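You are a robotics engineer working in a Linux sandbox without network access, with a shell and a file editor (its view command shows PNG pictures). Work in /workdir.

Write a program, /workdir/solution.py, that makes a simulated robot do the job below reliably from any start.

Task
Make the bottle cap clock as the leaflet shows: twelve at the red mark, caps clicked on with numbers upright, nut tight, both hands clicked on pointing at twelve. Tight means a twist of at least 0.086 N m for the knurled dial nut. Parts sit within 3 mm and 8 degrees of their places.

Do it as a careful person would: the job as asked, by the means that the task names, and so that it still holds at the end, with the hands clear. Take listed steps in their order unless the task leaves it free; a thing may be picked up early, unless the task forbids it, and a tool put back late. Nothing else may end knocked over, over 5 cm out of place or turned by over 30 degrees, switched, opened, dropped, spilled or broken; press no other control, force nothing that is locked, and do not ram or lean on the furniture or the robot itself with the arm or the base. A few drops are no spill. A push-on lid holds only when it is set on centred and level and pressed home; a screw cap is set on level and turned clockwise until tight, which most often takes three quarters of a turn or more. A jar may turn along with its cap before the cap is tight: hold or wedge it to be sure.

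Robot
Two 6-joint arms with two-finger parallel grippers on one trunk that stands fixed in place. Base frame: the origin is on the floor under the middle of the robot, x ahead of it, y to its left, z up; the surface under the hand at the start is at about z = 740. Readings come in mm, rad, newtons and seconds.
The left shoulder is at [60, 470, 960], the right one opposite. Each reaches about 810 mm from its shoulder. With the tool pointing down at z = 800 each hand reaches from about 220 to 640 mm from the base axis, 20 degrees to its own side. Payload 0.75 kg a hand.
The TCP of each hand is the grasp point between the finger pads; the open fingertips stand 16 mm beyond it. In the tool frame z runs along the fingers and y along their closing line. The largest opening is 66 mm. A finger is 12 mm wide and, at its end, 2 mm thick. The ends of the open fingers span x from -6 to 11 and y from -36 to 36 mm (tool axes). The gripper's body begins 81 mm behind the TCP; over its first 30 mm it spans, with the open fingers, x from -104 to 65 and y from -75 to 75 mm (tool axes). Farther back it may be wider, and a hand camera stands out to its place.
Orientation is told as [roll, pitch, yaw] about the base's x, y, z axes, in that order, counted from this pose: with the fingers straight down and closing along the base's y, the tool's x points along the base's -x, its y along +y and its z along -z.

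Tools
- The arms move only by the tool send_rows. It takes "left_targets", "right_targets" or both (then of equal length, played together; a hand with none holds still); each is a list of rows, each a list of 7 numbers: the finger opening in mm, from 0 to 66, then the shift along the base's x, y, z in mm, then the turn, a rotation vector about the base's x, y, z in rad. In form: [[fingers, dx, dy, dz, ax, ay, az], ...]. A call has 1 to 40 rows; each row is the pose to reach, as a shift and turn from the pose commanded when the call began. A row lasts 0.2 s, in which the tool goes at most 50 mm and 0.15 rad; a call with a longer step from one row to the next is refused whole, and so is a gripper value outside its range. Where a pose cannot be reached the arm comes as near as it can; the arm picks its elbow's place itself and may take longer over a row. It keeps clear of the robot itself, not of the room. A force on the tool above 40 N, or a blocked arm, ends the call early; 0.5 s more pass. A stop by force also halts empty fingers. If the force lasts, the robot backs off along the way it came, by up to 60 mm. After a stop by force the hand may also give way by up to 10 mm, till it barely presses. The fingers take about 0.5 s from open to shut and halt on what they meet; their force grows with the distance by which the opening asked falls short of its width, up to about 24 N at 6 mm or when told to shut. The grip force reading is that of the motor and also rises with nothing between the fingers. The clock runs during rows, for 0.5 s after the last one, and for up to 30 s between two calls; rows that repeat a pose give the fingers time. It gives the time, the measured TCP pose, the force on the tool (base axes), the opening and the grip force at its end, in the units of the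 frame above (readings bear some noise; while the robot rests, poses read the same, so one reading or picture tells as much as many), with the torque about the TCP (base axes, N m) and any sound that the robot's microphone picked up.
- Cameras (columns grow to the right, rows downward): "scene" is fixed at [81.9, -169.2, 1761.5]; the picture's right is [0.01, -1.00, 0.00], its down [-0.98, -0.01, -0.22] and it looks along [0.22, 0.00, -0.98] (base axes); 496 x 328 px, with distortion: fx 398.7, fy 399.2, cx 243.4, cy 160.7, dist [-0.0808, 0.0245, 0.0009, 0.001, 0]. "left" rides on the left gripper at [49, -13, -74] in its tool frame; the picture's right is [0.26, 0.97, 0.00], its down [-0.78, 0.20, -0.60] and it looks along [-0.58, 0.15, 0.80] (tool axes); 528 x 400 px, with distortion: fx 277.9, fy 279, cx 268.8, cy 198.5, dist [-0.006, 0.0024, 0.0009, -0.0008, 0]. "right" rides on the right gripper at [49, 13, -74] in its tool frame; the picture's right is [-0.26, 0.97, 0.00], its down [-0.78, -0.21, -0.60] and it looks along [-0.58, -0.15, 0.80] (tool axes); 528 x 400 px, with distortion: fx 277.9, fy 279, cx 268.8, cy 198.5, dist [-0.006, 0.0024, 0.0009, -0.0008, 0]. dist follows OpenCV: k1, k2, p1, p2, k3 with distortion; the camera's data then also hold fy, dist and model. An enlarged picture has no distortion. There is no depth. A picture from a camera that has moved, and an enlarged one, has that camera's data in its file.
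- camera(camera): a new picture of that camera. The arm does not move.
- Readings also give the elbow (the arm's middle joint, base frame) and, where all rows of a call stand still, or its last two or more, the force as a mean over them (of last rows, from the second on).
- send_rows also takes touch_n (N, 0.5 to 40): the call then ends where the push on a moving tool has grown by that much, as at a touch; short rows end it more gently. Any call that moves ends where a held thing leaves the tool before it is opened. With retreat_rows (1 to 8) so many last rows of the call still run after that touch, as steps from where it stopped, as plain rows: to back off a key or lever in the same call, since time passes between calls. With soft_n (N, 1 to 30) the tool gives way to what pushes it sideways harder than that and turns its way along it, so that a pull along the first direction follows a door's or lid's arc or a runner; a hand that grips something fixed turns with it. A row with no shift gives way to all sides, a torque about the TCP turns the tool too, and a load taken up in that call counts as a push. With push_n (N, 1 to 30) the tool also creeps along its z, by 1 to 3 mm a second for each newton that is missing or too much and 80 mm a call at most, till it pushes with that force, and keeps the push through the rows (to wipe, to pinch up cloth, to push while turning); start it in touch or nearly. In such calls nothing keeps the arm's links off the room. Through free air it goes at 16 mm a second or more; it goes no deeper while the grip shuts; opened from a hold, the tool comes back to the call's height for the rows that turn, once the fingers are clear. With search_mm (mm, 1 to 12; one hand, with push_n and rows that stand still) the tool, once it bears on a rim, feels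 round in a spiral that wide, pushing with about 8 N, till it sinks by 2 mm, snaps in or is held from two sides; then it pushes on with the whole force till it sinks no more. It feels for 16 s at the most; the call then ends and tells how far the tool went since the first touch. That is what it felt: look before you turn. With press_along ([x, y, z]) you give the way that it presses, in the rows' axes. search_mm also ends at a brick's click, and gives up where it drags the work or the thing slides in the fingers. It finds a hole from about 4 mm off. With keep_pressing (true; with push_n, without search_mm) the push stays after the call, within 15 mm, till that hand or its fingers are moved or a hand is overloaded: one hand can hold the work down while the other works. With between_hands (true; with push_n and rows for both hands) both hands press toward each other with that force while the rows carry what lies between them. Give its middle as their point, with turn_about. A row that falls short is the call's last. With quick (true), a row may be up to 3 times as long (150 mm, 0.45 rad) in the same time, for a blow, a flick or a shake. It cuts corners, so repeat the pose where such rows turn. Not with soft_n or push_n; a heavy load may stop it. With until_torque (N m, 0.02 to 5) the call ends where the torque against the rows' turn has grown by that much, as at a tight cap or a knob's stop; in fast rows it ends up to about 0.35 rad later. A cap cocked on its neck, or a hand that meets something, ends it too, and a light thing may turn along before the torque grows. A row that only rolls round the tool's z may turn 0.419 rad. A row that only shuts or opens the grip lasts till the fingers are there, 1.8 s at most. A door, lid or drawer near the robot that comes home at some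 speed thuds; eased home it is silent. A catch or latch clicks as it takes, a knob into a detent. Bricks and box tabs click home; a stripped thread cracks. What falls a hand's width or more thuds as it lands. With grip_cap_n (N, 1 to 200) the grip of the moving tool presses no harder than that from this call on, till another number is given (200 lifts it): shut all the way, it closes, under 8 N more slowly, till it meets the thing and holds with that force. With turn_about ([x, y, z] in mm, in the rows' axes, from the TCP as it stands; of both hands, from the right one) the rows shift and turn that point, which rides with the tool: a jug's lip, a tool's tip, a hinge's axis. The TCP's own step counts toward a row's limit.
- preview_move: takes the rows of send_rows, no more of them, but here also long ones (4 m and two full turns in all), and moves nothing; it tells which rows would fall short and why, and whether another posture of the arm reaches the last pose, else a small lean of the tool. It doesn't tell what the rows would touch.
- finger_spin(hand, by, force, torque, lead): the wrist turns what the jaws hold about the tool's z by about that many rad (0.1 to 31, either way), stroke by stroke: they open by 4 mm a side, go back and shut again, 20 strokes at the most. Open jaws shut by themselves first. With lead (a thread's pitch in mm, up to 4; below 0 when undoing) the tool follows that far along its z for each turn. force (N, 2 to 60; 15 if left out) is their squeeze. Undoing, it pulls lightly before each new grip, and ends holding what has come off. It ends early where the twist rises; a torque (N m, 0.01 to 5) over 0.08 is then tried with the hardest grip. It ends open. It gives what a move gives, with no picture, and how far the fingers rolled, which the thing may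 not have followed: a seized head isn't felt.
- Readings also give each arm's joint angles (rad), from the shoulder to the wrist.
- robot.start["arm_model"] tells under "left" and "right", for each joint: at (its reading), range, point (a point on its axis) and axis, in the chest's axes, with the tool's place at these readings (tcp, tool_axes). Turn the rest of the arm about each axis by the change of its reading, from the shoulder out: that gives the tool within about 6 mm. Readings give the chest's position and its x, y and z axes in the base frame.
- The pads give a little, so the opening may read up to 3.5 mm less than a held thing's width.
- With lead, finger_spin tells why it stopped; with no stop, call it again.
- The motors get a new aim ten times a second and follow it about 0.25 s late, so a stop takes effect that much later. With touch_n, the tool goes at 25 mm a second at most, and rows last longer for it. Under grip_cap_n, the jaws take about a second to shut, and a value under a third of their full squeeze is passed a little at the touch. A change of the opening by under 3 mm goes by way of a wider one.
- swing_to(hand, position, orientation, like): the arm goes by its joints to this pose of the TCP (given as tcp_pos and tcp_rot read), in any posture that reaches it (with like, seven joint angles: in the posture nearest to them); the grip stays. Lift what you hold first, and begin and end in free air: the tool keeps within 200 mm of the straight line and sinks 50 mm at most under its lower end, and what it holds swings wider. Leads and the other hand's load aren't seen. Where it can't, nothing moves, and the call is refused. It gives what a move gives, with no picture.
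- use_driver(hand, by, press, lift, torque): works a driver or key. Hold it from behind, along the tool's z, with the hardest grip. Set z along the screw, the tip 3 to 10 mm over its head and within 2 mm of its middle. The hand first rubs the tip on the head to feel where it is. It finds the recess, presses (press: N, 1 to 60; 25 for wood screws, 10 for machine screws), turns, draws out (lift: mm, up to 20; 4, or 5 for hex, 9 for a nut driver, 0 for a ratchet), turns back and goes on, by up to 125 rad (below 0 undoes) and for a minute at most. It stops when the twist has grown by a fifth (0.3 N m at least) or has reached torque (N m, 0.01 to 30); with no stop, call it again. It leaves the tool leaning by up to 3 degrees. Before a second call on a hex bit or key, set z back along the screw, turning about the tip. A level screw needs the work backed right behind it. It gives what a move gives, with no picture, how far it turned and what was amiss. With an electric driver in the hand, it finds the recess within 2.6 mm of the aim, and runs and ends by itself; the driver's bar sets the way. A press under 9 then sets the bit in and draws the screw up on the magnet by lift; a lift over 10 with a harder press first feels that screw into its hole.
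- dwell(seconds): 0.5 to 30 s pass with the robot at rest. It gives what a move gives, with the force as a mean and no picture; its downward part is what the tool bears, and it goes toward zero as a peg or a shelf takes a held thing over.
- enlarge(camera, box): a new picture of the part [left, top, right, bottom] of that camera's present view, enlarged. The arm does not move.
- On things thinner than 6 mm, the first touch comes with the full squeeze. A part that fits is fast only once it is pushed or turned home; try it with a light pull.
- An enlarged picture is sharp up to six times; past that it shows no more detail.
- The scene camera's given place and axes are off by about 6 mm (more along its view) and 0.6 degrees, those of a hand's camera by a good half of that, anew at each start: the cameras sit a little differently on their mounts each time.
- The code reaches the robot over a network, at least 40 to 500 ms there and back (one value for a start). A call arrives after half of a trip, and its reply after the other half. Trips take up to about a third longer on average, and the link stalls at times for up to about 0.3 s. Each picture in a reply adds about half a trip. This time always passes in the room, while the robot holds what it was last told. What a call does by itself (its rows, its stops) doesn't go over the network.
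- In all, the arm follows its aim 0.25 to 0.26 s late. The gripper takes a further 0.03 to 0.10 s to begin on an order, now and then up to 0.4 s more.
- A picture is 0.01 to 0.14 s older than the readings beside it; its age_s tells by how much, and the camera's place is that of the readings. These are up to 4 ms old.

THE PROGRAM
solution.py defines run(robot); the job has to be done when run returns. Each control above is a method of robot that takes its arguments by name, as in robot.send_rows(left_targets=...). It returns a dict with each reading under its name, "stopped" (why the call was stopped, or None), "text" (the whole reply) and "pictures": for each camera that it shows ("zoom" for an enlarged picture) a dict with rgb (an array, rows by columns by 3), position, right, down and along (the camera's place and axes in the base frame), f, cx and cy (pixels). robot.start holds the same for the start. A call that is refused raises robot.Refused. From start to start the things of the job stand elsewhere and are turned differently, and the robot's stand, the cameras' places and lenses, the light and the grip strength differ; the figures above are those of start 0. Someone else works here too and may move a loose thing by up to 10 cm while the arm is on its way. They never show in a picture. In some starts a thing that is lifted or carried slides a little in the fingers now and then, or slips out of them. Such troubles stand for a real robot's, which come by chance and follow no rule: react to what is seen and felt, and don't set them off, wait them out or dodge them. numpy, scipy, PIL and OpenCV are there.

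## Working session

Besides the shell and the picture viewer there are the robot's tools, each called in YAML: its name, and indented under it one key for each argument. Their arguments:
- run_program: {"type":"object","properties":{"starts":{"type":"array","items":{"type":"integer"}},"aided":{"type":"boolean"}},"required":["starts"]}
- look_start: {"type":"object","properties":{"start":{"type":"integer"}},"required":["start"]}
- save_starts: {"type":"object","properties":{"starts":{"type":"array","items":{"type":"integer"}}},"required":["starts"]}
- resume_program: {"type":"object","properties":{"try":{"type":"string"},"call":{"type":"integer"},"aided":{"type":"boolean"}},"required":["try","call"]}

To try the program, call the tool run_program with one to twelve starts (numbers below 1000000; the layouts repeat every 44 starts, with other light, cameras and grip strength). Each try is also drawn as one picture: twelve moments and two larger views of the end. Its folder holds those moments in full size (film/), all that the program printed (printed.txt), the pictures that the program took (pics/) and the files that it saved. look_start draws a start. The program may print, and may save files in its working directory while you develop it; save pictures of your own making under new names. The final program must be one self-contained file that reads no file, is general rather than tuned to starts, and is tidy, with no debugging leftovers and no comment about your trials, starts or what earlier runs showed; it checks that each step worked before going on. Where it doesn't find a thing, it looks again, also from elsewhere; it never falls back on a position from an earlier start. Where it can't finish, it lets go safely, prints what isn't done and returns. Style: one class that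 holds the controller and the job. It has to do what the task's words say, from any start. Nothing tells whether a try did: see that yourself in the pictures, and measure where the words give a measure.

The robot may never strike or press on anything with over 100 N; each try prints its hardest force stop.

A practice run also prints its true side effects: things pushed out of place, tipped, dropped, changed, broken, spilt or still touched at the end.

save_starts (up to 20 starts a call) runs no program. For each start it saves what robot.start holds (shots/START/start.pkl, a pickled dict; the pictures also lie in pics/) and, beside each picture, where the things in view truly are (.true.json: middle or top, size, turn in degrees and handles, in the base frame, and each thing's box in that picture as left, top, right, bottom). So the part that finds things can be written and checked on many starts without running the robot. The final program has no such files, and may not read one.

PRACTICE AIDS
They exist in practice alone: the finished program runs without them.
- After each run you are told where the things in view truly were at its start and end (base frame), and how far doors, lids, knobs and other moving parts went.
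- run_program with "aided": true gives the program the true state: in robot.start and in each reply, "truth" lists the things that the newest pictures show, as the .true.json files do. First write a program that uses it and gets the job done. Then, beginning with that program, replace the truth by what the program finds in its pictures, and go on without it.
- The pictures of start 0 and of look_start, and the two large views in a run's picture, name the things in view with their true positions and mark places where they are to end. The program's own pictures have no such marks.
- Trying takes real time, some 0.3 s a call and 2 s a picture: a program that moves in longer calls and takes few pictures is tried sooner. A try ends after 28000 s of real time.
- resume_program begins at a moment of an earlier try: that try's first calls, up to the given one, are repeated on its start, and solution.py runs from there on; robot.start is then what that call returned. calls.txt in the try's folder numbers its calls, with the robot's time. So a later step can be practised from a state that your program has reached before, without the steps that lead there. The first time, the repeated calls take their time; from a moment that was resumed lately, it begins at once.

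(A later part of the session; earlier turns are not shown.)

```bash
cd /workdir && ls && wc -l src/*.py && cat final.py && python final.py /tmp/x.py
```

```text
dev
ed.py
final.py
mk.sh
mont.py
pics
res.sh
runs
shots
solution.py
src
src_019
src_021
src_022
src_023
src_024
src_025
src_old1
start0
v
   154 src/10_geom.py
   307 src/20_vision.py
   232 src/30_parts.py
    58 src/40_fingers.py
   351 src/50_ctl.py
   670 src/60_job.py
   191 src/70_steps.py
  1963 total
import glob,re,ast,sys
text=''.join(open(f).read() for f in sorted(glob.glob('/workdir/src/[0-9]*.py')))
lines=[l for l in text.split('\n') if not re.match(r'\s*(if \w+: )?debug\(',l)]
text='\n'.join(lines).rstrip('\n')+'\n'
assert 'debug' not in text
ast.parse(text)
open(sys.argv[1] if len(sys.argv)>1 else '/workdir/solution.py','w').write(text)
for i,l in enumerate(text.split('\n'),1):
    if len(l)>120: print(i,len(l),l.strip()[:100])
print(len(lines),'lines')
426 121 scores += (np.clip(sample(image, pixels) - face - 0.15, 0, 0.4) * is_seen(view, points, pixels)).mea
1153 121 """Looks over the table, nearest to a place first, until it has seen these parts. Each time from ano
1337 124 there = self.crowding(arm, raised(target @ grip, part.heights[-1]), width_at(part, grip) + PLAYS[0],
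1755 123 lying = [part for part in self.parts if not part.done and part.pose is not None and not self.is_on_d
1838 122 if is_near_seat(part, error) and part.kind == "hand" and part.fell and part.presses >= 2 and not par
1931 lines
```

```bash
cd /workdir && cat src/10_geom.py src/20_vision.py
```

```text
"""Assembles the bottle cap clock with two soft arms, guided by the hand cameras.

Lengths are in mm and angles in rad. A pose is a 4x4 matrix. The x axis of the
dial points at twelve, that of a cap to the top of its number and that of a
clock hand to its point; a part's origin is the middle of its top face.
"""
from contextlib import suppress
from itertools import product
from types import SimpleNamespace

import cv2
import numpy as np
from scipy import ndimage
from scipy.spatial.transform import Rotation

cv2.setNumThreads(1)

UP = np.array([0.0, 0.0, 1.0])
TOOL_DOWN = np.diag([-1.0, 1.0, -1.0])


# ---------------------------------------------------------------- geometry

def turn(vector):
    return cv2.Rodrigues(np.array(vector, float))[0]


def turn_vector(rotation):
    return Rotation.from_matrix(rotation).as_rotvec()


def about_z(angle):
    c, s = np.cos(angle), np.sin(angle)
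    return np.array([[c, -s, 0], [s, c, 0], [0, 0, 1]])


def about_y(angle):
    c, s = np.cos(angle), np.sin(angle)
    return np.array([[c, 0, s], [0, 1, 0], [-s, 0, c]])


def pose(position=(0, 0, 0), rotation=np.eye(3)):
    matrix = np.eye(4)
    matrix[:3, :3], matrix[:3, 3] = rotation, position
    return matrix


def nudge(six):
    """The pose made of a shift and a rotation vector."""
    return pose(six[:3], turn(six[3:6]))


def invert(matrix):
    return pose(-matrix[:3, :3].T @ matrix[:3, 3], matrix[:3, :3].T)


def apply(matrix, points):
    return np.asarray(points, float) @ matrix[:3, :3].T + matrix[:3, 3]


def raised(matrix, height):
    return pose(UP * height) @ matrix


def yaw_of(matrix):
    return np.arctan2(matrix[1, 0] - matrix[0, 1], matrix[0, 0] + matrix[1, 1])


def lean_of(matrix):
    return np.arccos(np.clip(matrix[2, 2], -1, 1))


def wrap(angle):
    return (angle + np.pi) % (2 * np.pi) - np.pi


def size(vector):
    return float(np.linalg.norm(vector))


def tool_pose(place, heading, lean, point):
    """The tool pose that has its `point` at `place`, the fingers leaning toward `heading`."""
    rotation = about_z(heading) @ about_y(-lean) @ TOOL_DOWN
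    return pose(np.asarray(place, float) - rotation @ point, rotation)


def slopes(function, x, step):
    """A function's value and its derivatives by forward differences."""
    value = function(x)
    steps = np.eye(len(x)) * step
    return value, np.stack([(function(x + s) - value) / s.sum() for s in steps], 1)


# -------------------------------------------------------------- kinematics

TURNING_JOINTS = [0, 1, 3, 4, 5, 6]


def make_arm(name, model, chest):
    """Link lengths and joint senses of one arm, from the robot's own model."""
    at, points, axes, limits = (np.array(model[key])[TURNING_JOINTS]
                                for key in ("at", "point", "axis", "range"))
    upper, fore, hand = points[2] - points[1], points[4] - points[2], model["tcp"] - points[4]
    signs = np.sign([axes[0, 2], 1, 1, axes[3] @ fore, 1, axes[5] @ hand])
    return SimpleNamespace(
        name=name, side=np.sign(points[1, 1]), shoulder=points[1] + chest, signs=signs,
        upper=size(upper), fore=size(fore), hand=size(hand),
        crook=np.arctan2(upper @ np.cross(axes[1], UP), upper[2]) - at[1],
        limits=np.sort(limits * signs[:, None], axis=1))


def forward(arm, q):
    """The tool's pose, and each joint's axis and a point on it."""
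    base = about_z(q[0])
    fore = base @ about_y(q[1] + q[2])
    rolled = fore @ about_z(q[3])
    tool = rolled @ about_y(q[4]) @ about_z(q[5])
    elbow = arm.shoulder + base @ about_y(q[1] + arm.crook)[:, 2] * arm.upper
    wrist = elbow + fore[:, 2] * arm.fore
    axes = np.array([UP, base[:, 1], base[:, 1], fore[:, 2], rolled[:, 1], tool[:, 2]])
    pivots = np.array([arm.shoulder, arm.shoulder, elbow, wrist, wrist, wrist])
    return pose(wrist + tool[:, 2] * arm.hand, tool), axes, pivots


def backward(arm, tool):
    """The joint angles for a tool pose with the elbow up, or None if it is too far."""
    wrist = tool[:3, 3] - tool[:3, 2] * arm.hand - arm.shoulder
    bend = (wrist @ wrist - arm.upper ** 2 - arm.fore ** 2) / (2 * arm.upper * arm.fore)
    if abs(bend) >= 1:
        return None
    bend = np.arccos(bend)
    base = np.arctan2(wrist[1], wrist[0])
    upper = (np.arctan2(size(wrist[:2]), wrist[2])
             - np.arctan2(arm.fore * np.sin(bend), arm.upper + arm.fore * np.cos(bend)))
    w = (about_z(base) @ about_y(upper + bend)).T @ tool[:3, :3]
    return np.array([base, upper - arm.crook, bend + arm.crook, np.arctan2(w[1, 2], w[0, 2]),
                     np.arccos(np.clip(w[2, 2], -1, 1)), np.arctan2(w[2, 1], -w[2, 0])])


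def jacobian(arm, q, point=(0, 0, 0)):
    """How a point of the tool shifts and the tool turns with each joint."""
    tool, axes, pivots = forward(arm, q)
    return np.vstack([np.cross(axes, apply(tool, point) - pivots).T, axes.T])


def weight_on_joints(arm, q):
    """The share of the arm's own weight that each joint bears, on an arbitrary scale."""
    tool, axes, pivots = forward(arm, q)
    ends = np.array([pivots[1], pivots[2], pivots[4], tool[:3, 3]])
    levers = (ends[1:, None] + ends[:-1, None]) / 2 - pivots
    moments = axes[:, 0] * levers[..., 1] - axes[:, 1] * levers[..., 0]
    return (moments * (np.arange(6) < np.array([[2], [4], [6]]))).sum(0) / 500


# ---------------------------------------------------------------- pictures

COLOURS = {"light": (1 / 3, 1 / 3, 1 / 3), "dark": (-1 / 3, -1 / 3, -1 / 3), "white": (0, 0, 1),
           "wood": (1, 0, -1), "red": (1, -1, 0), "teal": (-1, 1, 0), "yellow": (0, 1, -1),
           "blue": (-1, 0, 1), "not red": (-1, 1, 0)}


def make_view(picture):
    axes = np.array([picture["right"], picture["down"], picture["along"]]).T
    rgb = cv2.GaussianBlur(picture["rgb"].astype(np.float32), (0, 0), 0.7)
    return SimpleNamespace(
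        rgb=rgb, logs=np.log(rgb + 10), shape=np.array(rgb.shape[1::-1]), dist=picture.get("dist"),
        focal=np.array([picture["f"], picture.get("fy", picture["f"])]),
        centre=np.array([picture["cx"], picture["cy"]]), hidden=np.zeros(rgb.shape[:2], np.float32),
        pose=pose(picture["position"], Rotation.from_matrix(axes).as_matrix()))


def channel(view, colour):
    """How much of a colour each pixel has; shadows leave the hues nearly unchanged."""
    return view.logs @ np.array(COLOURS[colour], np.float32)


def project(view, points):
    """Pixels of points given in the camera's frame."""
    flat = points[..., :2] / np.maximum(points[..., 2:], 1)
    if view.dist is not None:
        k, x, y = view.dist, flat[..., 0], flat[..., 1]
        r = np.minimum(x * x + y * y, 2)
        grow = 1 + k[0] * r + k[1] * r * r
        flat = np.stack([x * grow + 2 * k[2] * x * y + k[3] * (r + 2 * x * x),
                         y * grow + 2 * k[3] * x * y + k[2] * (r + 2 * y * y)], -1)
    return flat * view.focal + view.centre


def sample(image, pixels):
    return ndimage.map_coordinates(image, [pixels[..., 1], pixels[..., 0]], order=1, mode="nearest")


def is_seen(view, points, pixels):
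    """Which points lie inside the picture and are not hidden by the fingers."""
    inside = ((pixels > 3) & (pixels < view.shape - 4)).all(-1) & (points[..., 2] > 20)
    return inside & (sample(view.hidden, pixels) < 0.5)


def hide(view, points):
    """Marks what lies behind a convex thing, given by points in the camera's frame, as hidden."""
    cv2.fillConvexPoly(view.hidden, cv2.convexHull(np.round(project(view, points)).astype(np.int32)), 1)


def plan_view(view, image, frame, reach, step):
    """An image as it lies on the x-y plane of a frame given in the camera's frame.

    Returns it with x along the rows, the mask of what the picture covers and the grid's ticks.
    """
    ticks = np.arange(-round(reach / step), round(reach / step) + 1) * step
    x, y = np.meshgrid(ticks, ticks, indexing="ij")
    points = apply(frame, np.stack([x, y, 0 * x], -1))
    pixels = project(view, points).astype(np.float32)
    flat = cv2.remap(image, pixels[..., 0], pixels[..., 1], cv2.INTER_LINEAR,
                     borderMode=cv2.BORDER_REPLICATE)
    return flat, is_seen(view, points, pixels), ticks


# An outline is a list of edges (points, outward normals, colour on the inner side). The colour
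# "line" stands for a thin dark stroke, "crease" for a step in brightness that may go either way.

def circle(radius, z, count, middle=(0, 0)):
    angles = np.arange(count) * 2 * np.pi / count
    normals = np.stack([np.cos(angles), np.sin(angles), 0 * angles], 1)
    return normals * radius + [middle[0], middle[1], z], normals


def prism(eye, points, normals, low, high):
    """The silhouette of an upright prism: seen from above, its foot on the near side and its top on the far one."""
    near = ((eye - points) * normals).sum(1) > 0
    return np.c_[points[:, :2], np.where(near == (eye[2] > 0), low, high)], normals


def cylinder(eye, radius, low, high, count, middle=(0, 0)):
    return prism(eye, *circle(radius, 0, count, middle), low, high)


def only(wanted, points, normals):
    return points[wanted], normals[wanted]


def joined(pieces):
    return [np.vstack(column) for column in zip(*pieces)]


def polygon(corners, z, spacing):
    """Edge points of a counter-clockwise polygon."""
    corners = np.array(corners, float)
    points, normals = [], []
    for a, b in zip(corners, np.roll(corners, -1, 0)):
        count = max(1, round(size(b - a) / spacing))
        for share in (np.arange(count) + 0.5) / count:
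            points.append([*(a + (b - a) * share), z])
            normals.append([b[1] - a[1], a[0] - b[0], 0] / np.float64(size(b - a)))
    return np.array(points), np.array(normals)


def find_edges(view, frame, edge, reach):
    """Seeks each point of an edge across its line, up to `reach` pixels from where it is expected.

    Returns the pixels found, the normals in the picture, which points are in view and which
    were found.
    """
    points, normals, colour = edge[:3]
    tangents = edge[3] if len(edge) > 3 else np.cross(normals, UP)
    pixels = project(view, apply(frame, points))
    along = project(view, apply(frame, points + 0.1 * tangents)) - pixels
    along /= np.linalg.norm(along, axis=1, keepdims=True) + 1e-9
    across = along[:, ::-1] * [1, -1]
    outward = project(view, apply(frame, points + 0.1 * normals)) - pixels
    across *= np.sign((outward * across).sum(1, keepdims=True))
    offsets = np.arange(-reach - 3, reach + 3.01, 0.5)
    grid = (pixels[:, None, None] + offsets[:, None, None] * across[:, None, None]
            + np.array([[-1], [0], [1]]) * along[:, None, None])
    profile = np.stack([sample(view.rgb[..., k], grid).mean(2) for k in range(3)], -1)
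    order, gain = (2, 8) if colour == "line" else (1, -2)
    change = (ndimage.gaussian_filter1d(profile, 1.6, axis=1, order=order)
              / (ndimage.gaussian_filter1d(profile, 10, axis=1, mode="nearest") + 10))
    response = gain * change[:, 5:-5] @ COLOURS.get(colour, COLOURS["light"])
    if colour == "crease":
        response = np.abs(response)
    offsets, rows = offsets[5:-5], np.arange(len(points))
    peaks = np.zeros_like(response)
    peaks[:, 1:-1] = response[:, 1:-1] * ((response[:, 1:-1] >= response[:, 2:])
                                          & (response[:, 1:-1] >= response[:, :-2]))
    best = np.clip((peaks * np.exp(-(offsets / reach) ** 2)).argmax(1), 1, len(offsets) - 2)
    before, peak, after = (response[rows, best + k] for k in (-1, 0, 1))
    shift = np.clip((before - after) / np.minimum(before - 2 * peak + after, -1e-9), -1, 1) / 4
    seen = is_seen(view, apply(frame, points), pixels)
    found = seen & (peaks[rows, best] > 0.025)
    return pixels + (offsets[best] + shift)[:, None] * across, across, seen, found


def fit_outline(view, frame, outline, spread, reaches, pivot=(0, 0, 0), close=0.8):
    """Moves a thing's frame (in the camera's frame) until its outline lies on the picture.

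    `outline` is a function of the camera's place in the thing's frame. `spread` tells how far
    the thing may shift and turn about `pivot`, in its own axes. The result holds the frame, the
    share and number of points within `close` pixels of an edge, and the covariance left.
    """
    spread, x = np.asarray(spread, float), np.zeros(6)

    def moved(six):
        return frame @ pose(pivot) @ nudge(six * spread) @ pose(-np.asarray(pivot, float))

    for reach in reaches:
        edges = outline(invert(moved(x))[:3, 3])
        parts = [(edge[0], *find_edges(view, moved(x), edge, reach)) for edge in edges]
        points, pixels, across, seen, found = (np.concatenate(column) for column in zip(*parts))
        points, pixels, across = points[found], pixels[found], across[found]

        def misfit(six):
            return ((project(view, apply(moved(six), points)) - pixels) * across).sum(1)

        scale = max(0.4 * reach, close)
        for _ in range(3):
            errors, slope = slopes(misfit, x, 1e-4)
            weights = 1 / (1 + (errors / scale) ** 2) ** 2 / scale ** 2
            normal = slope.T @ (slope * weights[:, None]) + np.eye(6)
            x = x - np.linalg.solve(normal, slope.T @ (weights * errors) + x)
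    hits = np.zeros(len(seen), bool)
    hits[found] = np.abs(misfit(x)) < close
    groups = np.split(np.arange(len(seen)), np.cumsum([len(edge[0]) for edge in edges])[:-1])
    return SimpleNamespace(
        frame=moved(x), hits=int(hits.sum()), share=hits.sum() / max(seen.sum(), 1),
        counts=[(int(hits[g].sum()), int(seen[g].sum())) for g in groups],
        covariance=np.linalg.inv(normal) * np.outer(spread, spread))


def match_outline(view, frame, outline, reach, step, yaws, count, least=0.15):
    """The frames on a frame's x-y plane at which an outline best meets the picture, best first."""
    eye = invert(frame)[:3, 3]
    half = int(np.linalg.norm(np.vstack([edge[0] for edge in outline(eye)]), axis=1).max() / step) + 8
    rises, scores = {}, []
    for yaw in yaws:
        score = total = 0
        for points, normals, colour in outline(eye @ about_z(yaw)):
            if colour not in COLOURS:
                continue
            if colour not in rises:
                flat, covered, ticks = plan_view(view, channel(view, colour), frame, reach + half * step, step)
                rise = np.array(np.gradient(cv2.GaussianBlur(flat, (0, 0), 1.2)))
                rises[colour] = rise / (np.hypot(*rise) + 0.06) * covered
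            points, normals = points @ about_z(yaw).T, normals @ about_z(yaw).T
            flat = points + (eye - points) * points[:, 2:] / (points[:, 2:] - eye[2])
            cells = tuple(np.clip(np.round(flat[:, :2] / step).astype(int) + half, 0, 2 * half).T)
            for axis in (0, 1):
                stencil = np.zeros((2 * half + 1,) * 2, np.float32)
                np.add.at(stencil, cells, -normals[:, axis])
                score = score + cv2.matchTemplate(rises[colour][axis], stencil, cv2.TM_CCORR)
            total += len(points)
        scores.append(score / total)
    best, ticks = np.max(scores, 0), ticks[half:-half]
    peaks = np.argwhere((best == ndimage.maximum_filter(best, 15)) & (best > least))
    return [frame @ pose([ticks[i], ticks[j], 0], about_z(yaws[np.argmax([s[i, j] for s in scores])]))
            for i, j in peaks[np.argsort(-best[tuple(peaks.T)])[:count]]]


# ---------------------------------------------------------------- the dial

DIAL_RADIUS, PEG_RING, PEG_RADIUS, PEG_HEIGHT = 120.0, 95.0, 12.5, 2.7
RED_MARK = [(74.6, 0), (49.8, 13), (49.8, -13)]
ORNAMENTS = (("red", (-44, 0), 8), ("teal", (-40, 20), 5), ("teal", (-40, -20), 5), ("red", (57, 0), 6))


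def peg_place(hour):
    return about_z(-hour * np.pi / 6)[:, 0] * PEG_RING


def rim_edge():
    return (*circle(DIAL_RADIUS, 0, 150), "white")


def peg_edge(eye, hours):
    pegs = [cylinder(eye, PEG_RADIUS, 0, PEG_HEIGHT, 20, peg_place(hour)) for hour in hours]
    return (*joined(pegs), "wood")


def tick_edges():
    """The minute ticks, the sides of the hour ticks where they are longer, and the ends of these."""
    def strokes(minutes, radii):
        turns = np.array([about_z(-minute * np.pi / 30) for minute in minutes for _ in radii])
        return turns[:, :, 0] * np.tile(radii, len(minutes))[:, None], turns[:, :, 1]

    middles, across = strokes(range(5, 60, 5), (64.3, 66.3))
    sides = joined([(middles + 0.68 * side * across, side * across) for side in (-1, 1)])
    outward = circle(1, 0, 12)[1][1:]
    ends = joined([(63 * outward, -outward), (73 * outward, outward)])
    return [(*strokes([minute for minute in range(60) if minute % 5], (69.5, 71.5)), "line"),
            (*sides, "dark"), (*ends, "dark")]


def dial_outline(bare_hours, fine=True):
    """The dial's outline with the pegs that have no cap yet."""
    fixed = [rim_edge(), (*polygon(RED_MARK, 0, 4), "red")] + (tick_edges() if fine else [])
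    return lambda eye: fixed + ([peg_edge(eye, bare_hours)] if bare_hours else [])


def dial_middles(view, level):
    """Where the white disc may lie on a level frame, by letting its rim vote: pairs of votes and a frame."""
    step = 2.0
    white = cv2.GaussianBlur(channel(view, "white"), (0, 0), 1.0)
    flat, covered, ticks = plan_view(view, white, level, 330, step)
    rise = np.stack(np.gradient(cv2.GaussianBlur(flat, (0, 0), 1.0)), -1)
    steep = np.linalg.norm(rise, axis=-1)
    cells = np.argwhere(covered & (steep > 0.04))
    strength = np.minimum(steep[tuple(cells.T)], 0.12)
    towards = rise[tuple(cells.T)] / steep[tuple(cells.T)][:, None]
    sectors = (np.arctan2(towards[:, 1], towards[:, 0]) / np.pi * 12 + 12).astype(int) % 24
    votes = np.zeros((24, *flat.shape), np.float32)
    targets = np.round(cells + towards * DIAL_RADIUS / step).astype(int)
    inside = ((targets >= 0) & (targets < len(ticks))).all(1)
    np.add.at(votes, (sectors[inside], *targets[inside].T), strength[inside])
    score = sum(np.sqrt(np.maximum(cv2.GaussianBlur(layer, (0, 0), 3.5), 0)) for layer in votes)
    peaks = np.argwhere(score == ndimage.maximum_filter(score, 15))
    return [(score[tuple(peak)], level @ pose([*ticks[peak], 0])) for peak in peaks]


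def ornament_scores(view, frame, angles):
    """How well the flowers and the red mark lie on their colours, for several turns about the dial's axis."""
    scores, turns = np.zeros(len(angles)), np.array([about_z(angle).T for angle in angles])
    for colour, middle, radius in ORNAMENTS:
        image = channel(view, colour)
        face = np.median(sample(image, project(view, apply(frame, circle(25, 0, 30)[0]))))
        points = apply(frame, np.vstack([circle(r, 0, 8, middle)[0] for r in (radius / 2, radius)]) @ turns)
        pixels = project(view, points)
        scores += (np.clip(sample(image, pixels) - face - 0.15, 0, 0.4) * is_seen(view, points, pixels)).mean(1) * radius
    return scores


def dial_yaws(view, frame):
    """The likeliest turns of a dial about its axis."""
    angles = np.arange(180) * np.pi / 90
    scores = ornament_scores(view, frame, angles)
    peaks = np.flatnonzero(scores == ndimage.maximum_filter(scores, 15, mode="wrap"))
    return angles[peaks[np.argsort(-scores[peaks])[:3]]]


def seek_dial(view, levels, bare_hours):
    """Finds the dial anywhere near one of some frames at about the height of its face. None if not there."""
    middles = sorted((middle for level in levels for middle in dial_middles(view, level)), key=lambda entry: -entry[0])
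    free = np.array([10, 10, 10, 0.06, 0.06, 0.1])
    for _, middle in middles[:4]:
        disc = fit_outline(view, middle, lambda eye: [rim_edge()], free * [1, 1, 1, 1, 1, 1e-5], (20, 12, 8, 4)).frame
        for yaw in dial_yaws(view, disc):
            frame = disc @ pose(rotation=about_z(yaw))
            frame = fit_outline(view, frame, dial_outline(bare_hours, False), free, (12, 8, 6, 4)).frame
            fits = [fit_outline(view, frame @ pose(rotation=about_z(more)), dial_outline(bare_hours), free, (3, 2, 2))
                    for more in (0, 0.05, -0.05, 0.1, -0.1)]
            fit = max(fits, key=lambda fit: fit.hits)
            twelve, *others = ornament_scores(view, fit.frame, np.arange(12) * np.pi / 6)
            if is_dial(fit, 60) and (fit.counts[1][0] >= 10 or twelve > max(4, 1.4 * max(others))):
                return fit
    return None


def is_dial(fit, least):
    """Whether a fit of the dial's outline is borne out. The minute ticks alone would fit it turned, too."""
    hour_hits, hour_seen = fit.counts[3]
    return fit.hits >= least and fit.share > 0.5 and hour_hits >= 0.4 * hour_seen - 1.5
```

```bash
cd /workdir && cat src/30_parts.py src/40_fingers.py
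```

```text
# --------------------------------------------------------------- the parts

# The printed digits 0 to 9 as polygons in twentieths of a mm; holes follow after a slash.
DIGITS = (
    "-112,-3 -109,-24 -103,-38 -95,-50 -78,-64 -46,-77 -16,-81 20,-82 62,-78 87,-70 103,-62 116,-50 124,-38 "
    "130,-20 132,2 129,23 122,40 111,55 95,66 75,74 48,80 -8,81 -49,75 -71,67 -88,56 -100,44 -106,31 "
    "-111,16 / -73,-6 -71,12 -63,22 -47,29 -18,33 29,34 68,29 87,19 93,2 90,-14 82,-24 63,-31 34,-34 "
    "-15,-34 -48,-29 -63,-23 -69,-15",
    "-108,-87 -74,-86 -74,-33 127,-33 126,12 88,70 51,70 86,14 -74,14 -74,72 -108,72",
    "-107,85 -107,-77 -68,-77 -68,24 -67,30 -58,25 -44,13 4,-45 24,-61 41,-70 61,-74 86,-71 105,-61 120,-43 "
    "129,-13 128,27 116,56 96,73 76,81 63,83 60,38 77,32 87,24 92,12 93,-2 89,-14 82,-22 72,-26 58,-27 "
    "46,-23 29,-11 -19,44 -49,71 -74,85",
    "-108,-9 -104,-34 -95,-53 -83,-67 -64,-78 -36,-82 -13,-75 5,-58 15,-30 26,-54 39,-67 55,-74 77,-75 "
    "102,-68 120,-49 131,-21 132,15 125,43 111,64 90,78 67,84 64,38 83,31 90,22 94,9 93,-10 84,-23 69,-28 "
    "57,-27 47,-24 39,-17 34,-5 32,27 -5,28 -6,-6 -13,-23 -27,-32 -40,-33 -54,-30 -63,-23 -69,-14 -71,8 "
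    "-64,26 -54,35 -37,41 -41,89 -75,77 -95,56 -107,27",
    "-106,-66 -57,-66 -56,-97 -22,-97 -23,-66 128,-65 128,-14 -22,84 -57,85 -57,-21 -105,-21 / -22,46 "
    "81,-21 -22,-21",
    "-99,-43 -81,-66 -58,-80 -34,-85 -11,-84 6,-80 19,-74 33,-63 43,-49 49,-32 52,-1 39,31 92,27 96,25 "
    "96,-71 129,-71 129,69 0,76 0,34 14,13 14,-11 7,-24 -3,-32 -16,-37 -35,-37 -55,-31 -64,-22 -69,-11 "
    "-71,4 -67,21 -58,31 -42,38 -46,84 -64,78 -78,71 -90,59 -99,44 -105,26 -107,-9",
    "-109,-9 -104,-35 -95,-52 -86,-63 -73,-72 -54,-80 -24,-83 -1,-79 16,-71 31,-59 41,-41 45,-20 44,1 38,18 "
    "22,36 46,34 69,29 82,21 90,11 94,0 92,-15 86,-25 72,-33 78,-77 106,-64 122,-48 129,-27 131,1 128,20 "
    "120,38 107,53 93,63 75,72 45,80 -7,82 -48,76 -71,66 -86,55 -96,44 -104,28 -108,11 / -73,-9 -73,5 "
    "-66,18 -52,28 -36,32 -19,33 -4,28 6,17 11,4 10,-11 4,-23 -6,-31 -21,-35 -41,-35 -58,-30 -68,-21",
    "-107,48 -107,9 -106,0 -66,-3 -20,-16 27,-38 89,-77 127,-76 126,83 92,83 87,80 88,-24 86,-32 29,6 "
    "-20,32 -64,45 -94,49",
    "-108,-13 -102,-39 -93,-58 -80,-71 -60,-81 -31,-83 -7,-75 8,-61 18,-37 29,-58 43,-70 63,-77 85,-76 "
    "106,-67 117,-55 125,-41 132,-12 131,21 126,40 117,56 105,68 90,76 69,79 49,75 30,61 18,39 8,61 -6,75 "
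    "-26,83 -54,83 -79,73 -96,54 -107,25 / 36,-13 33,-3 35,14 42,24 51,29 63,32 81,31 92,25 99,16 101,3 "
    "99,-13 92,-23 83,-28 69,-30 53,-29 42,-23 / -75,-14 -77,4 -74,16 -69,26 -58,34 -41,37 -21,35 -8,29 "
    "0,17 3,4 1,-15 -7,-27 -16,-33 -30,-36 -54,-34 -67,-27",
    "-108,-1 -104,-22 -96,-39 -83,-54 -69,-63 -50,-72 -23,-79 29,-81 71,-75 94,-66 109,-56 121,-42 129,-25 "
    "133,8 125,42 111,63 96,73 80,80 52,83 25,79 6,71 -9,59 -18,44 -23,23 -22,3 -15,-18 0,-35 -23,-34 "
    "-45,-28 -59,-20 -68,-8 -70,3 -69,18 -62,28 -47,36 -53,79 -79,69 -97,51 -106,29 / 11,-2 12,12 17,23 "
    "30,32 47,36 65,35 81,30 91,21 97,7 94,-11 85,-22 73,-28 54,-32 37,-31 23,-24 15,-14",
)
UNDERLINE = [(-8.28, -3.76), (-7.07, -3.76), (-7.07, 3.76), (-8.28, 3.76)]
CAP_COLOURS = ("red", "teal", "yellow")
TEETH = 21
FLIP = pose([0, 0, -6], turn([np.pi, 0, 0]))     # from a cap's top to its open side, and back
TILTS = [pose(rotation=turn(0.4 * about_z(k * np.pi / 4)[:, 0])) for k in range(8)]


def number_edge(hour):
    """The edge of the number that is printed on a cap."""
    text = str(hour)
    scale, shifts = (1, [(0, 0)]) if len(text) == 1 else (0.845, [(0.2, 4.04), (0.2, -4.02)])
    shapes = [UNDERLINE] if hour in (6, 9) else []
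    for digit, shift in zip(text, shifts):
        for shape in DIGITS[int(digit)].split("/"):
            shapes.append(np.array([corner.split(",") for corner in shape.split()], float) * scale / 20 + shift)
    return (*joined(polygon(shape, 0, 0.8) for shape in shapes), "dark" if hour % 3 == 2 else "light")


def cap_outline(hour):
    """A cap's number, the shoulder on its far side and the teeth on its near side; from below, all its teeth."""
    phases = (np.arange(TEETH)[:, None] + [-0.25, -0.125, 0.125, 0.25]).ravel() * 2 * np.pi
    outward = np.array([about_z(phase / TEETH - np.pi / 2)[:, 0] for phase in phases])
    radii = 15.2 + 0.92 * np.cos(phases)[:, None]
    teeth = outward * radii - 6 * UP
    flanks = outward + np.cross(UP, outward) * 0.92 * TEETH * np.sin(phases)[:, None] / radii
    flanks /= np.linalg.norm(flanks, axis=1, keepdims=True)
    shoulder, number, colour = circle(13.38, -0.7, 60), number_edge(hour), CAP_COLOURS[hour % 3]

    def outline(eye):
        if eye[2] < 0:
            return [(*only(outward @ eye < -0.35 * eye[2], teeth, flanks), colour)]
        return [number, (*only(shoulder[1] @ eye < -0.4 * eye[2], *shoulder), colour),
                (*only(outward @ eye > -0.1 * eye[2], teeth, flanks), colour)]

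    return outline


def washer_outline(eye):
    points, normals = circle(4.3, 0, 24)
    return [(*cylinder(eye, 8, -1.5, 0, 48), "yellow"), (*prism(eye, points, -normals, -1.5, 0), "yellow")]


def nut_outline(eye):
    return [(*cylinder(eye, 9.9, -5.6, -0.4, 60), "yellow"), (*circle(4.9, -6 * (eye[2] < 0), 30), "crease")]


def hand_outline(colour, hole, side):
    """A clock hand: a round hub with a hole, and a blade given by the corners of one side."""
    points, normals = polygon([(x, -y) for x, y in side] + side[::-1], 0, 1.5)
    blade = only(np.abs(points[:, 0]) > 10, points, normals)
    points, normals = circle(8, 0, 48)
    hub = only(np.abs(points[:, 1]) > 5.5, points, normals)
    return lambda eye: [(*prism(eye, *blade, -4.4, -3), colour), (*prism(eye, *hub, -4.4, 0), colour),
                        (*circle(hole, -4.4 * (eye[2] < 0), 20), "crease")]


def new_part(name, kind, radius, height, depth, seat, heights, colour=None, outline=None, hour=None):
    """`depth` is how far down the fingertips take it and `seat` its place in the dial's frame.

    `heights` over the seat tell where it first meets its peg or the shaft, where it is surely on,
    and how far it is lowered before it is pressed or let go. Along its x axis it covers `spine`
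    and has `widths` where it can be gripped. `pose` is where it lies, if known, `stand` where it
    waited at first, and `lost_at` where it was when it went missing.
    """
    return SimpleNamespace(
        name=name, kind=kind, radius=radius, height=height, depth=depth, seat=pose(seat), heights=heights,
        colour=colour, outline=outline, hour=hour, spine=[0], widths={0: 2 * radius},
        pose=None, stand=None, lost_at=None, fell=False, presses=0, clicked=False, done=False)


def new_hand(name, level, colour, hole, tail, waist, point):
    side = [(-20, tail), (-7, 4.1), (7, 4), waist, (point, 0.5)]
    hand = new_part(name, "hand", 8, 5.5, 4.8, level * UP, (27 - level, 4.5, 2), colour,
                    hand_outline(colour, hole, side))
    hand.spine = [0, -8, -15, *np.arange(8, point, 8)]
    hand.widths.update({x: 2 * np.interp(x, *zip(*side)) for x in (-15, *range(15, int(waist[0]) + 2, 8))})
    return hand


def make_parts():
    """The parts in the leaflet's order."""
    caps = [new_part(f"cap {hour}", "cap", 15.7, 6, 7.4, peg_place(hour) + 5.7 * UP, (3, 5, 2.8),
                     CAP_COLOURS[hour % 3], cap_outline(hour), hour) for hour in [12, *range(1, 12)]]
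    return caps + [new_part("washer", "washer", 8, 1.5, 4, 1.5 * UP, (21.5, 8, 5), "yellow", washer_outline),
                   new_part("nut", "nut", 10, 6, 5.6, 7.5 * UP, (20, 11, 7), "yellow", nut_outline),
                   new_hand("hour hand", 15, "dark", 2.85, 5.45, (32.7, 7.35), 52.1),
                   new_hand("minute hand", 21, "blue", 1.85, 5.45, (46.2, 5.7), 73.8)]


def is_round(part):
    return part.kind in ("washer", "nut")


def is_overturned(where):
    return where[2, 2] < 0


def upper_side(where):
    """The frame of the side that is up, in the frame of a part with this pose."""
    return FLIP if is_overturned(where) else np.eye(4)


def is_near_seat(part, error):
    """Whether a part with this pose relative to its seat needs no more than to be pressed or screwed home."""
    slack, askew = (4.5, 0.135) if part.clicked or part.kind == "nut" else (3, 0.08)
    return (error is not None and size(error[:2, 3]) < slack and error[2, 3] < (3 if part.kind == "washer" else 11)
            and lean_of(error) < 0.2 and (is_round(part) or abs(yaw_of(error)) < askew))


def is_fast(part, error):
    """Whether a part other than the nut, with this pose relative to its seat, is home."""
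    return is_near_seat(part, error) and (part.clicked or part.kind == "washer")


def hull_of(part):
    """Points that enclose a part, in its own frame."""
    rims = [circle(part.radius, z, 12)[0] for z in (0, -part.height)]
    return np.vstack(rims + ([part.outline(100 * UP)[0][0][::3]] if part.kind == "hand" else []))


def cylinders_of(part, where, radius):
    """Upright cylinders (x, y, radius, top) that stand for a part with a pose."""
    top = where @ upper_side(where)
    middles = apply(top, [(along, 0, 0) for along in part.spine])
    return np.array([(x, y, radius, z + radius * np.sin(lean_of(top))) for x, y, z in middles])


def stand_of(part):
    """Upright cylinders for the post, or the two bars, on which a part waited."""
    if part.kind != "hand":
        return cylinders_of(part, raised(part.stand, -min(part.height, 3)), 0.7 * part.radius)
    tops = apply(part.stand, [(x, y, -part.height) for x in (-15, max(part.widths)) for y in (-11, -4, 4, 11)])
    return np.insert(tops, 2, 4.5, axis=1)


def gaps_between(these, those):
    """The level distances from each of some upright cylinders to each of others."""
    return np.linalg.norm(these[:, None, :2] - those[:, :2], axis=2) - these[:, 2:3] - those[:, 2]


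def width_at(part, grip):
    """How wide a part is where a tool pose in its frame grips it."""
    return part.widths[min(part.widths, key=lambda along: abs(along - apply(grip, TIP)[0]))]


def is_blank(view, frame):
    """Whether nothing is printed on the middle of a cap."""
    flat = plan_view(view, channel(view, "light"), frame, 6, 0.25)[0]
    return np.percentile(np.abs(flat - cv2.GaussianBlur(flat, (0, 0), 4)), 90) < 0.08


def fit_part(view, part, frame, spread):
    """Fits a part's outline from a frame that may be off by a shift, a rise and a tilt. None if it fails."""
    scale = view.focal[0] / frame[2, 3]
    shift, rise, tilt = spread
    reaches = [max(2.0, round(scale * width)) for width in (1.6, 1.2, 0.8, 0.4, 0.25, 0.2)]
    close = max(0.7, scale * (0.3 if part.kind == "nut" else 0.25 if part.hour else 0.2))
    fit = fit_outline(view, frame, part.outline, [shift, shift, rise, tilt, tilt, 1e-6 if is_round(part) else 0.05],
                      reaches, close=close)
    eye = invert(fit.frame)[:3, 3]
    whole = [len(edge[0]) for edge in part.outline(eye)]
    hits, seen = fit.counts[0]
    if not part.hour:
        has_hole = part.kind == "washer" or fit.counts[-1][0] >= 0.25 * fit.counts[-1][1]
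        least = 0.5 if part.kind == "nut" and fit.share > 0.7 else 0.65
        good = hits > least * seen and fit.hits > 0.4 * min(sum(whole), 120) and has_hole
    elif eye[2] < 0:
        good = hits > 0.65 * seen and seen > 0.35 * whole[0] and is_blank(view, fit.frame)
    else:
        good = hits > 0.85 * seen and seen > 0.8 * whole[0]
    return fit if good and fit.share > 0.55 else None


def spot_part(view, part, frame, reach, count, least=0.15):
    """Frames within `reach` of a frame's origin at which something has a part's colour and size."""
    if part.kind == "hand":
        return match_outline(view, frame, part.outline, reach, 2.0, np.arange(90) * np.pi / 45, count, least)
    disc = [(*circle(part.radius - 0.5, -part.height / 2, 40), part.colour)]
    return match_outline(view, frame, lambda eye: disc, reach, 1.2, [0], count, least)


def best_of(fits):
    return max(filter(None, fits), key=lambda fit: fit.share, default=None)


def seek_part(view, part, frame, reach, turned, spread):
    """Finds a part within `reach` of a frame and turned by no more than so much. None if not there."""
    step = 0.035 if part.kind == "hand" else 0.1
    if part.hour and invert(frame)[2, 3] < 0:
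        step, turned = 0.05, np.pi / TEETH
    yaws = [0] if is_round(part) else np.arange(-round(turned / step), round(turned / step) + 1) * step
    starts = match_outline(view, frame, part.outline, reach, 1.0 if part.kind == "hand" else 0.5, yaws, 2)
    return best_of(fit_part(view, part, start, spread) for start in starts)


# ------------------------------------------------------------- the fingers

TIP_Z = 13.05                    # the fingertips' end, in the tool's frame
TIP_NEAR, TIP_FAR = 8.9, -1.0    # its corners toward the camera and away from it
TOUCH_Z = 14.5                   # where their pads end
TIP = np.array([(TIP_NEAR + TIP_FAR) / 2, 0, TIP_Z])


def finger_edge(opening):
    """The fingertips' silhouette as the hand's own camera sees it, in the tool's frame."""
    points, normals, tangents = [], [], []
    for side in (-1, 1):
        y = side * (opening / 2 - 0.17)
        near, far = np.array([TIP_NEAR, y, TIP_Z]), np.array([TIP_FAR, y, TIP_Z])
        back = near + [0, side * 1.43, 0]
        for start, run, normal in ((near, far - near, [0, -side, 0]),
                                   (far, np.array([-5.2, side * 1.46, -14]), [0, -side, 0]),
                                   (back, np.array([1.6, side * 10.4, -14]), [1, 0, 1])):
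            for share in np.linspace(0.1, 0.9, 10):
                points.append(start + run * share)
                normals.append(normal)
                tangents.append(run / size(run))
    return np.array(points), np.array(normals, float), "dark", np.array(tangents)


def hide_fingers(view, mount, opening):
    """Marks the part of a hand camera's picture that its own gripper covers."""
    for side in (-1, 1):
        corners = [(x, side * (opening / 2 + y), TIP_Z - back)
                   for back, xs, ys in ((-0.7, (-1.8, 9.7), (-0.8, 2.2)), (55, (-20, 17), (2, 43)),
                                        (80, (-60, -20), (4, 100)))
                   for x in xs for y in ys]
        hide(view, apply(invert(mount), corners))


def gripper_points(opening, mount):
    """Points all over the fingers, and round the camera and the gripper's body, in the tool's frame."""
    fingers = [(x, side * (opening / 2 + y), TOUCH_Z - back)
               for side in (-1, 1) for back in (0, 4, 8, 13, 19, 27, 36, 48)
               for x in np.linspace(TIP_FAR - 0.37 * back, TIP_NEAR + 0.12 * back, 4)
               for y in np.linspace(0, 2 + 0.74 * back, 3)]
    across = np.linspace(-25, 25, 9)
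    camera = apply(mount, [(x, y, z) for x in across for y in across if 25 in (abs(x), abs(y)) for z in (3, -25)])
    body = [(x, y, -81) for x in (-104, 65) for y in np.linspace(-75, 75, 21)]
    return np.vstack([fingers, camera, body])


def grip_for(depth, heading, lean):
    """The tool's pose in a part's frame, with the fingertips' lowest corner so deep under its top."""
    touch = np.array([TIP[0] + 3.5 * np.clip(lean / 0.3, -1, 1), 0, TOUCH_Z])
    return tool_pose(-UP * (depth - 1.5 * abs(np.sin(lean))), heading, lean, touch)


def drawn_back(where, grip, distance):
    """The tool's pose for a grip on a part with a pose, drawn back along the part's axis."""
    return where @ raised(grip, -distance * np.sign(grip[2, 2]))
```

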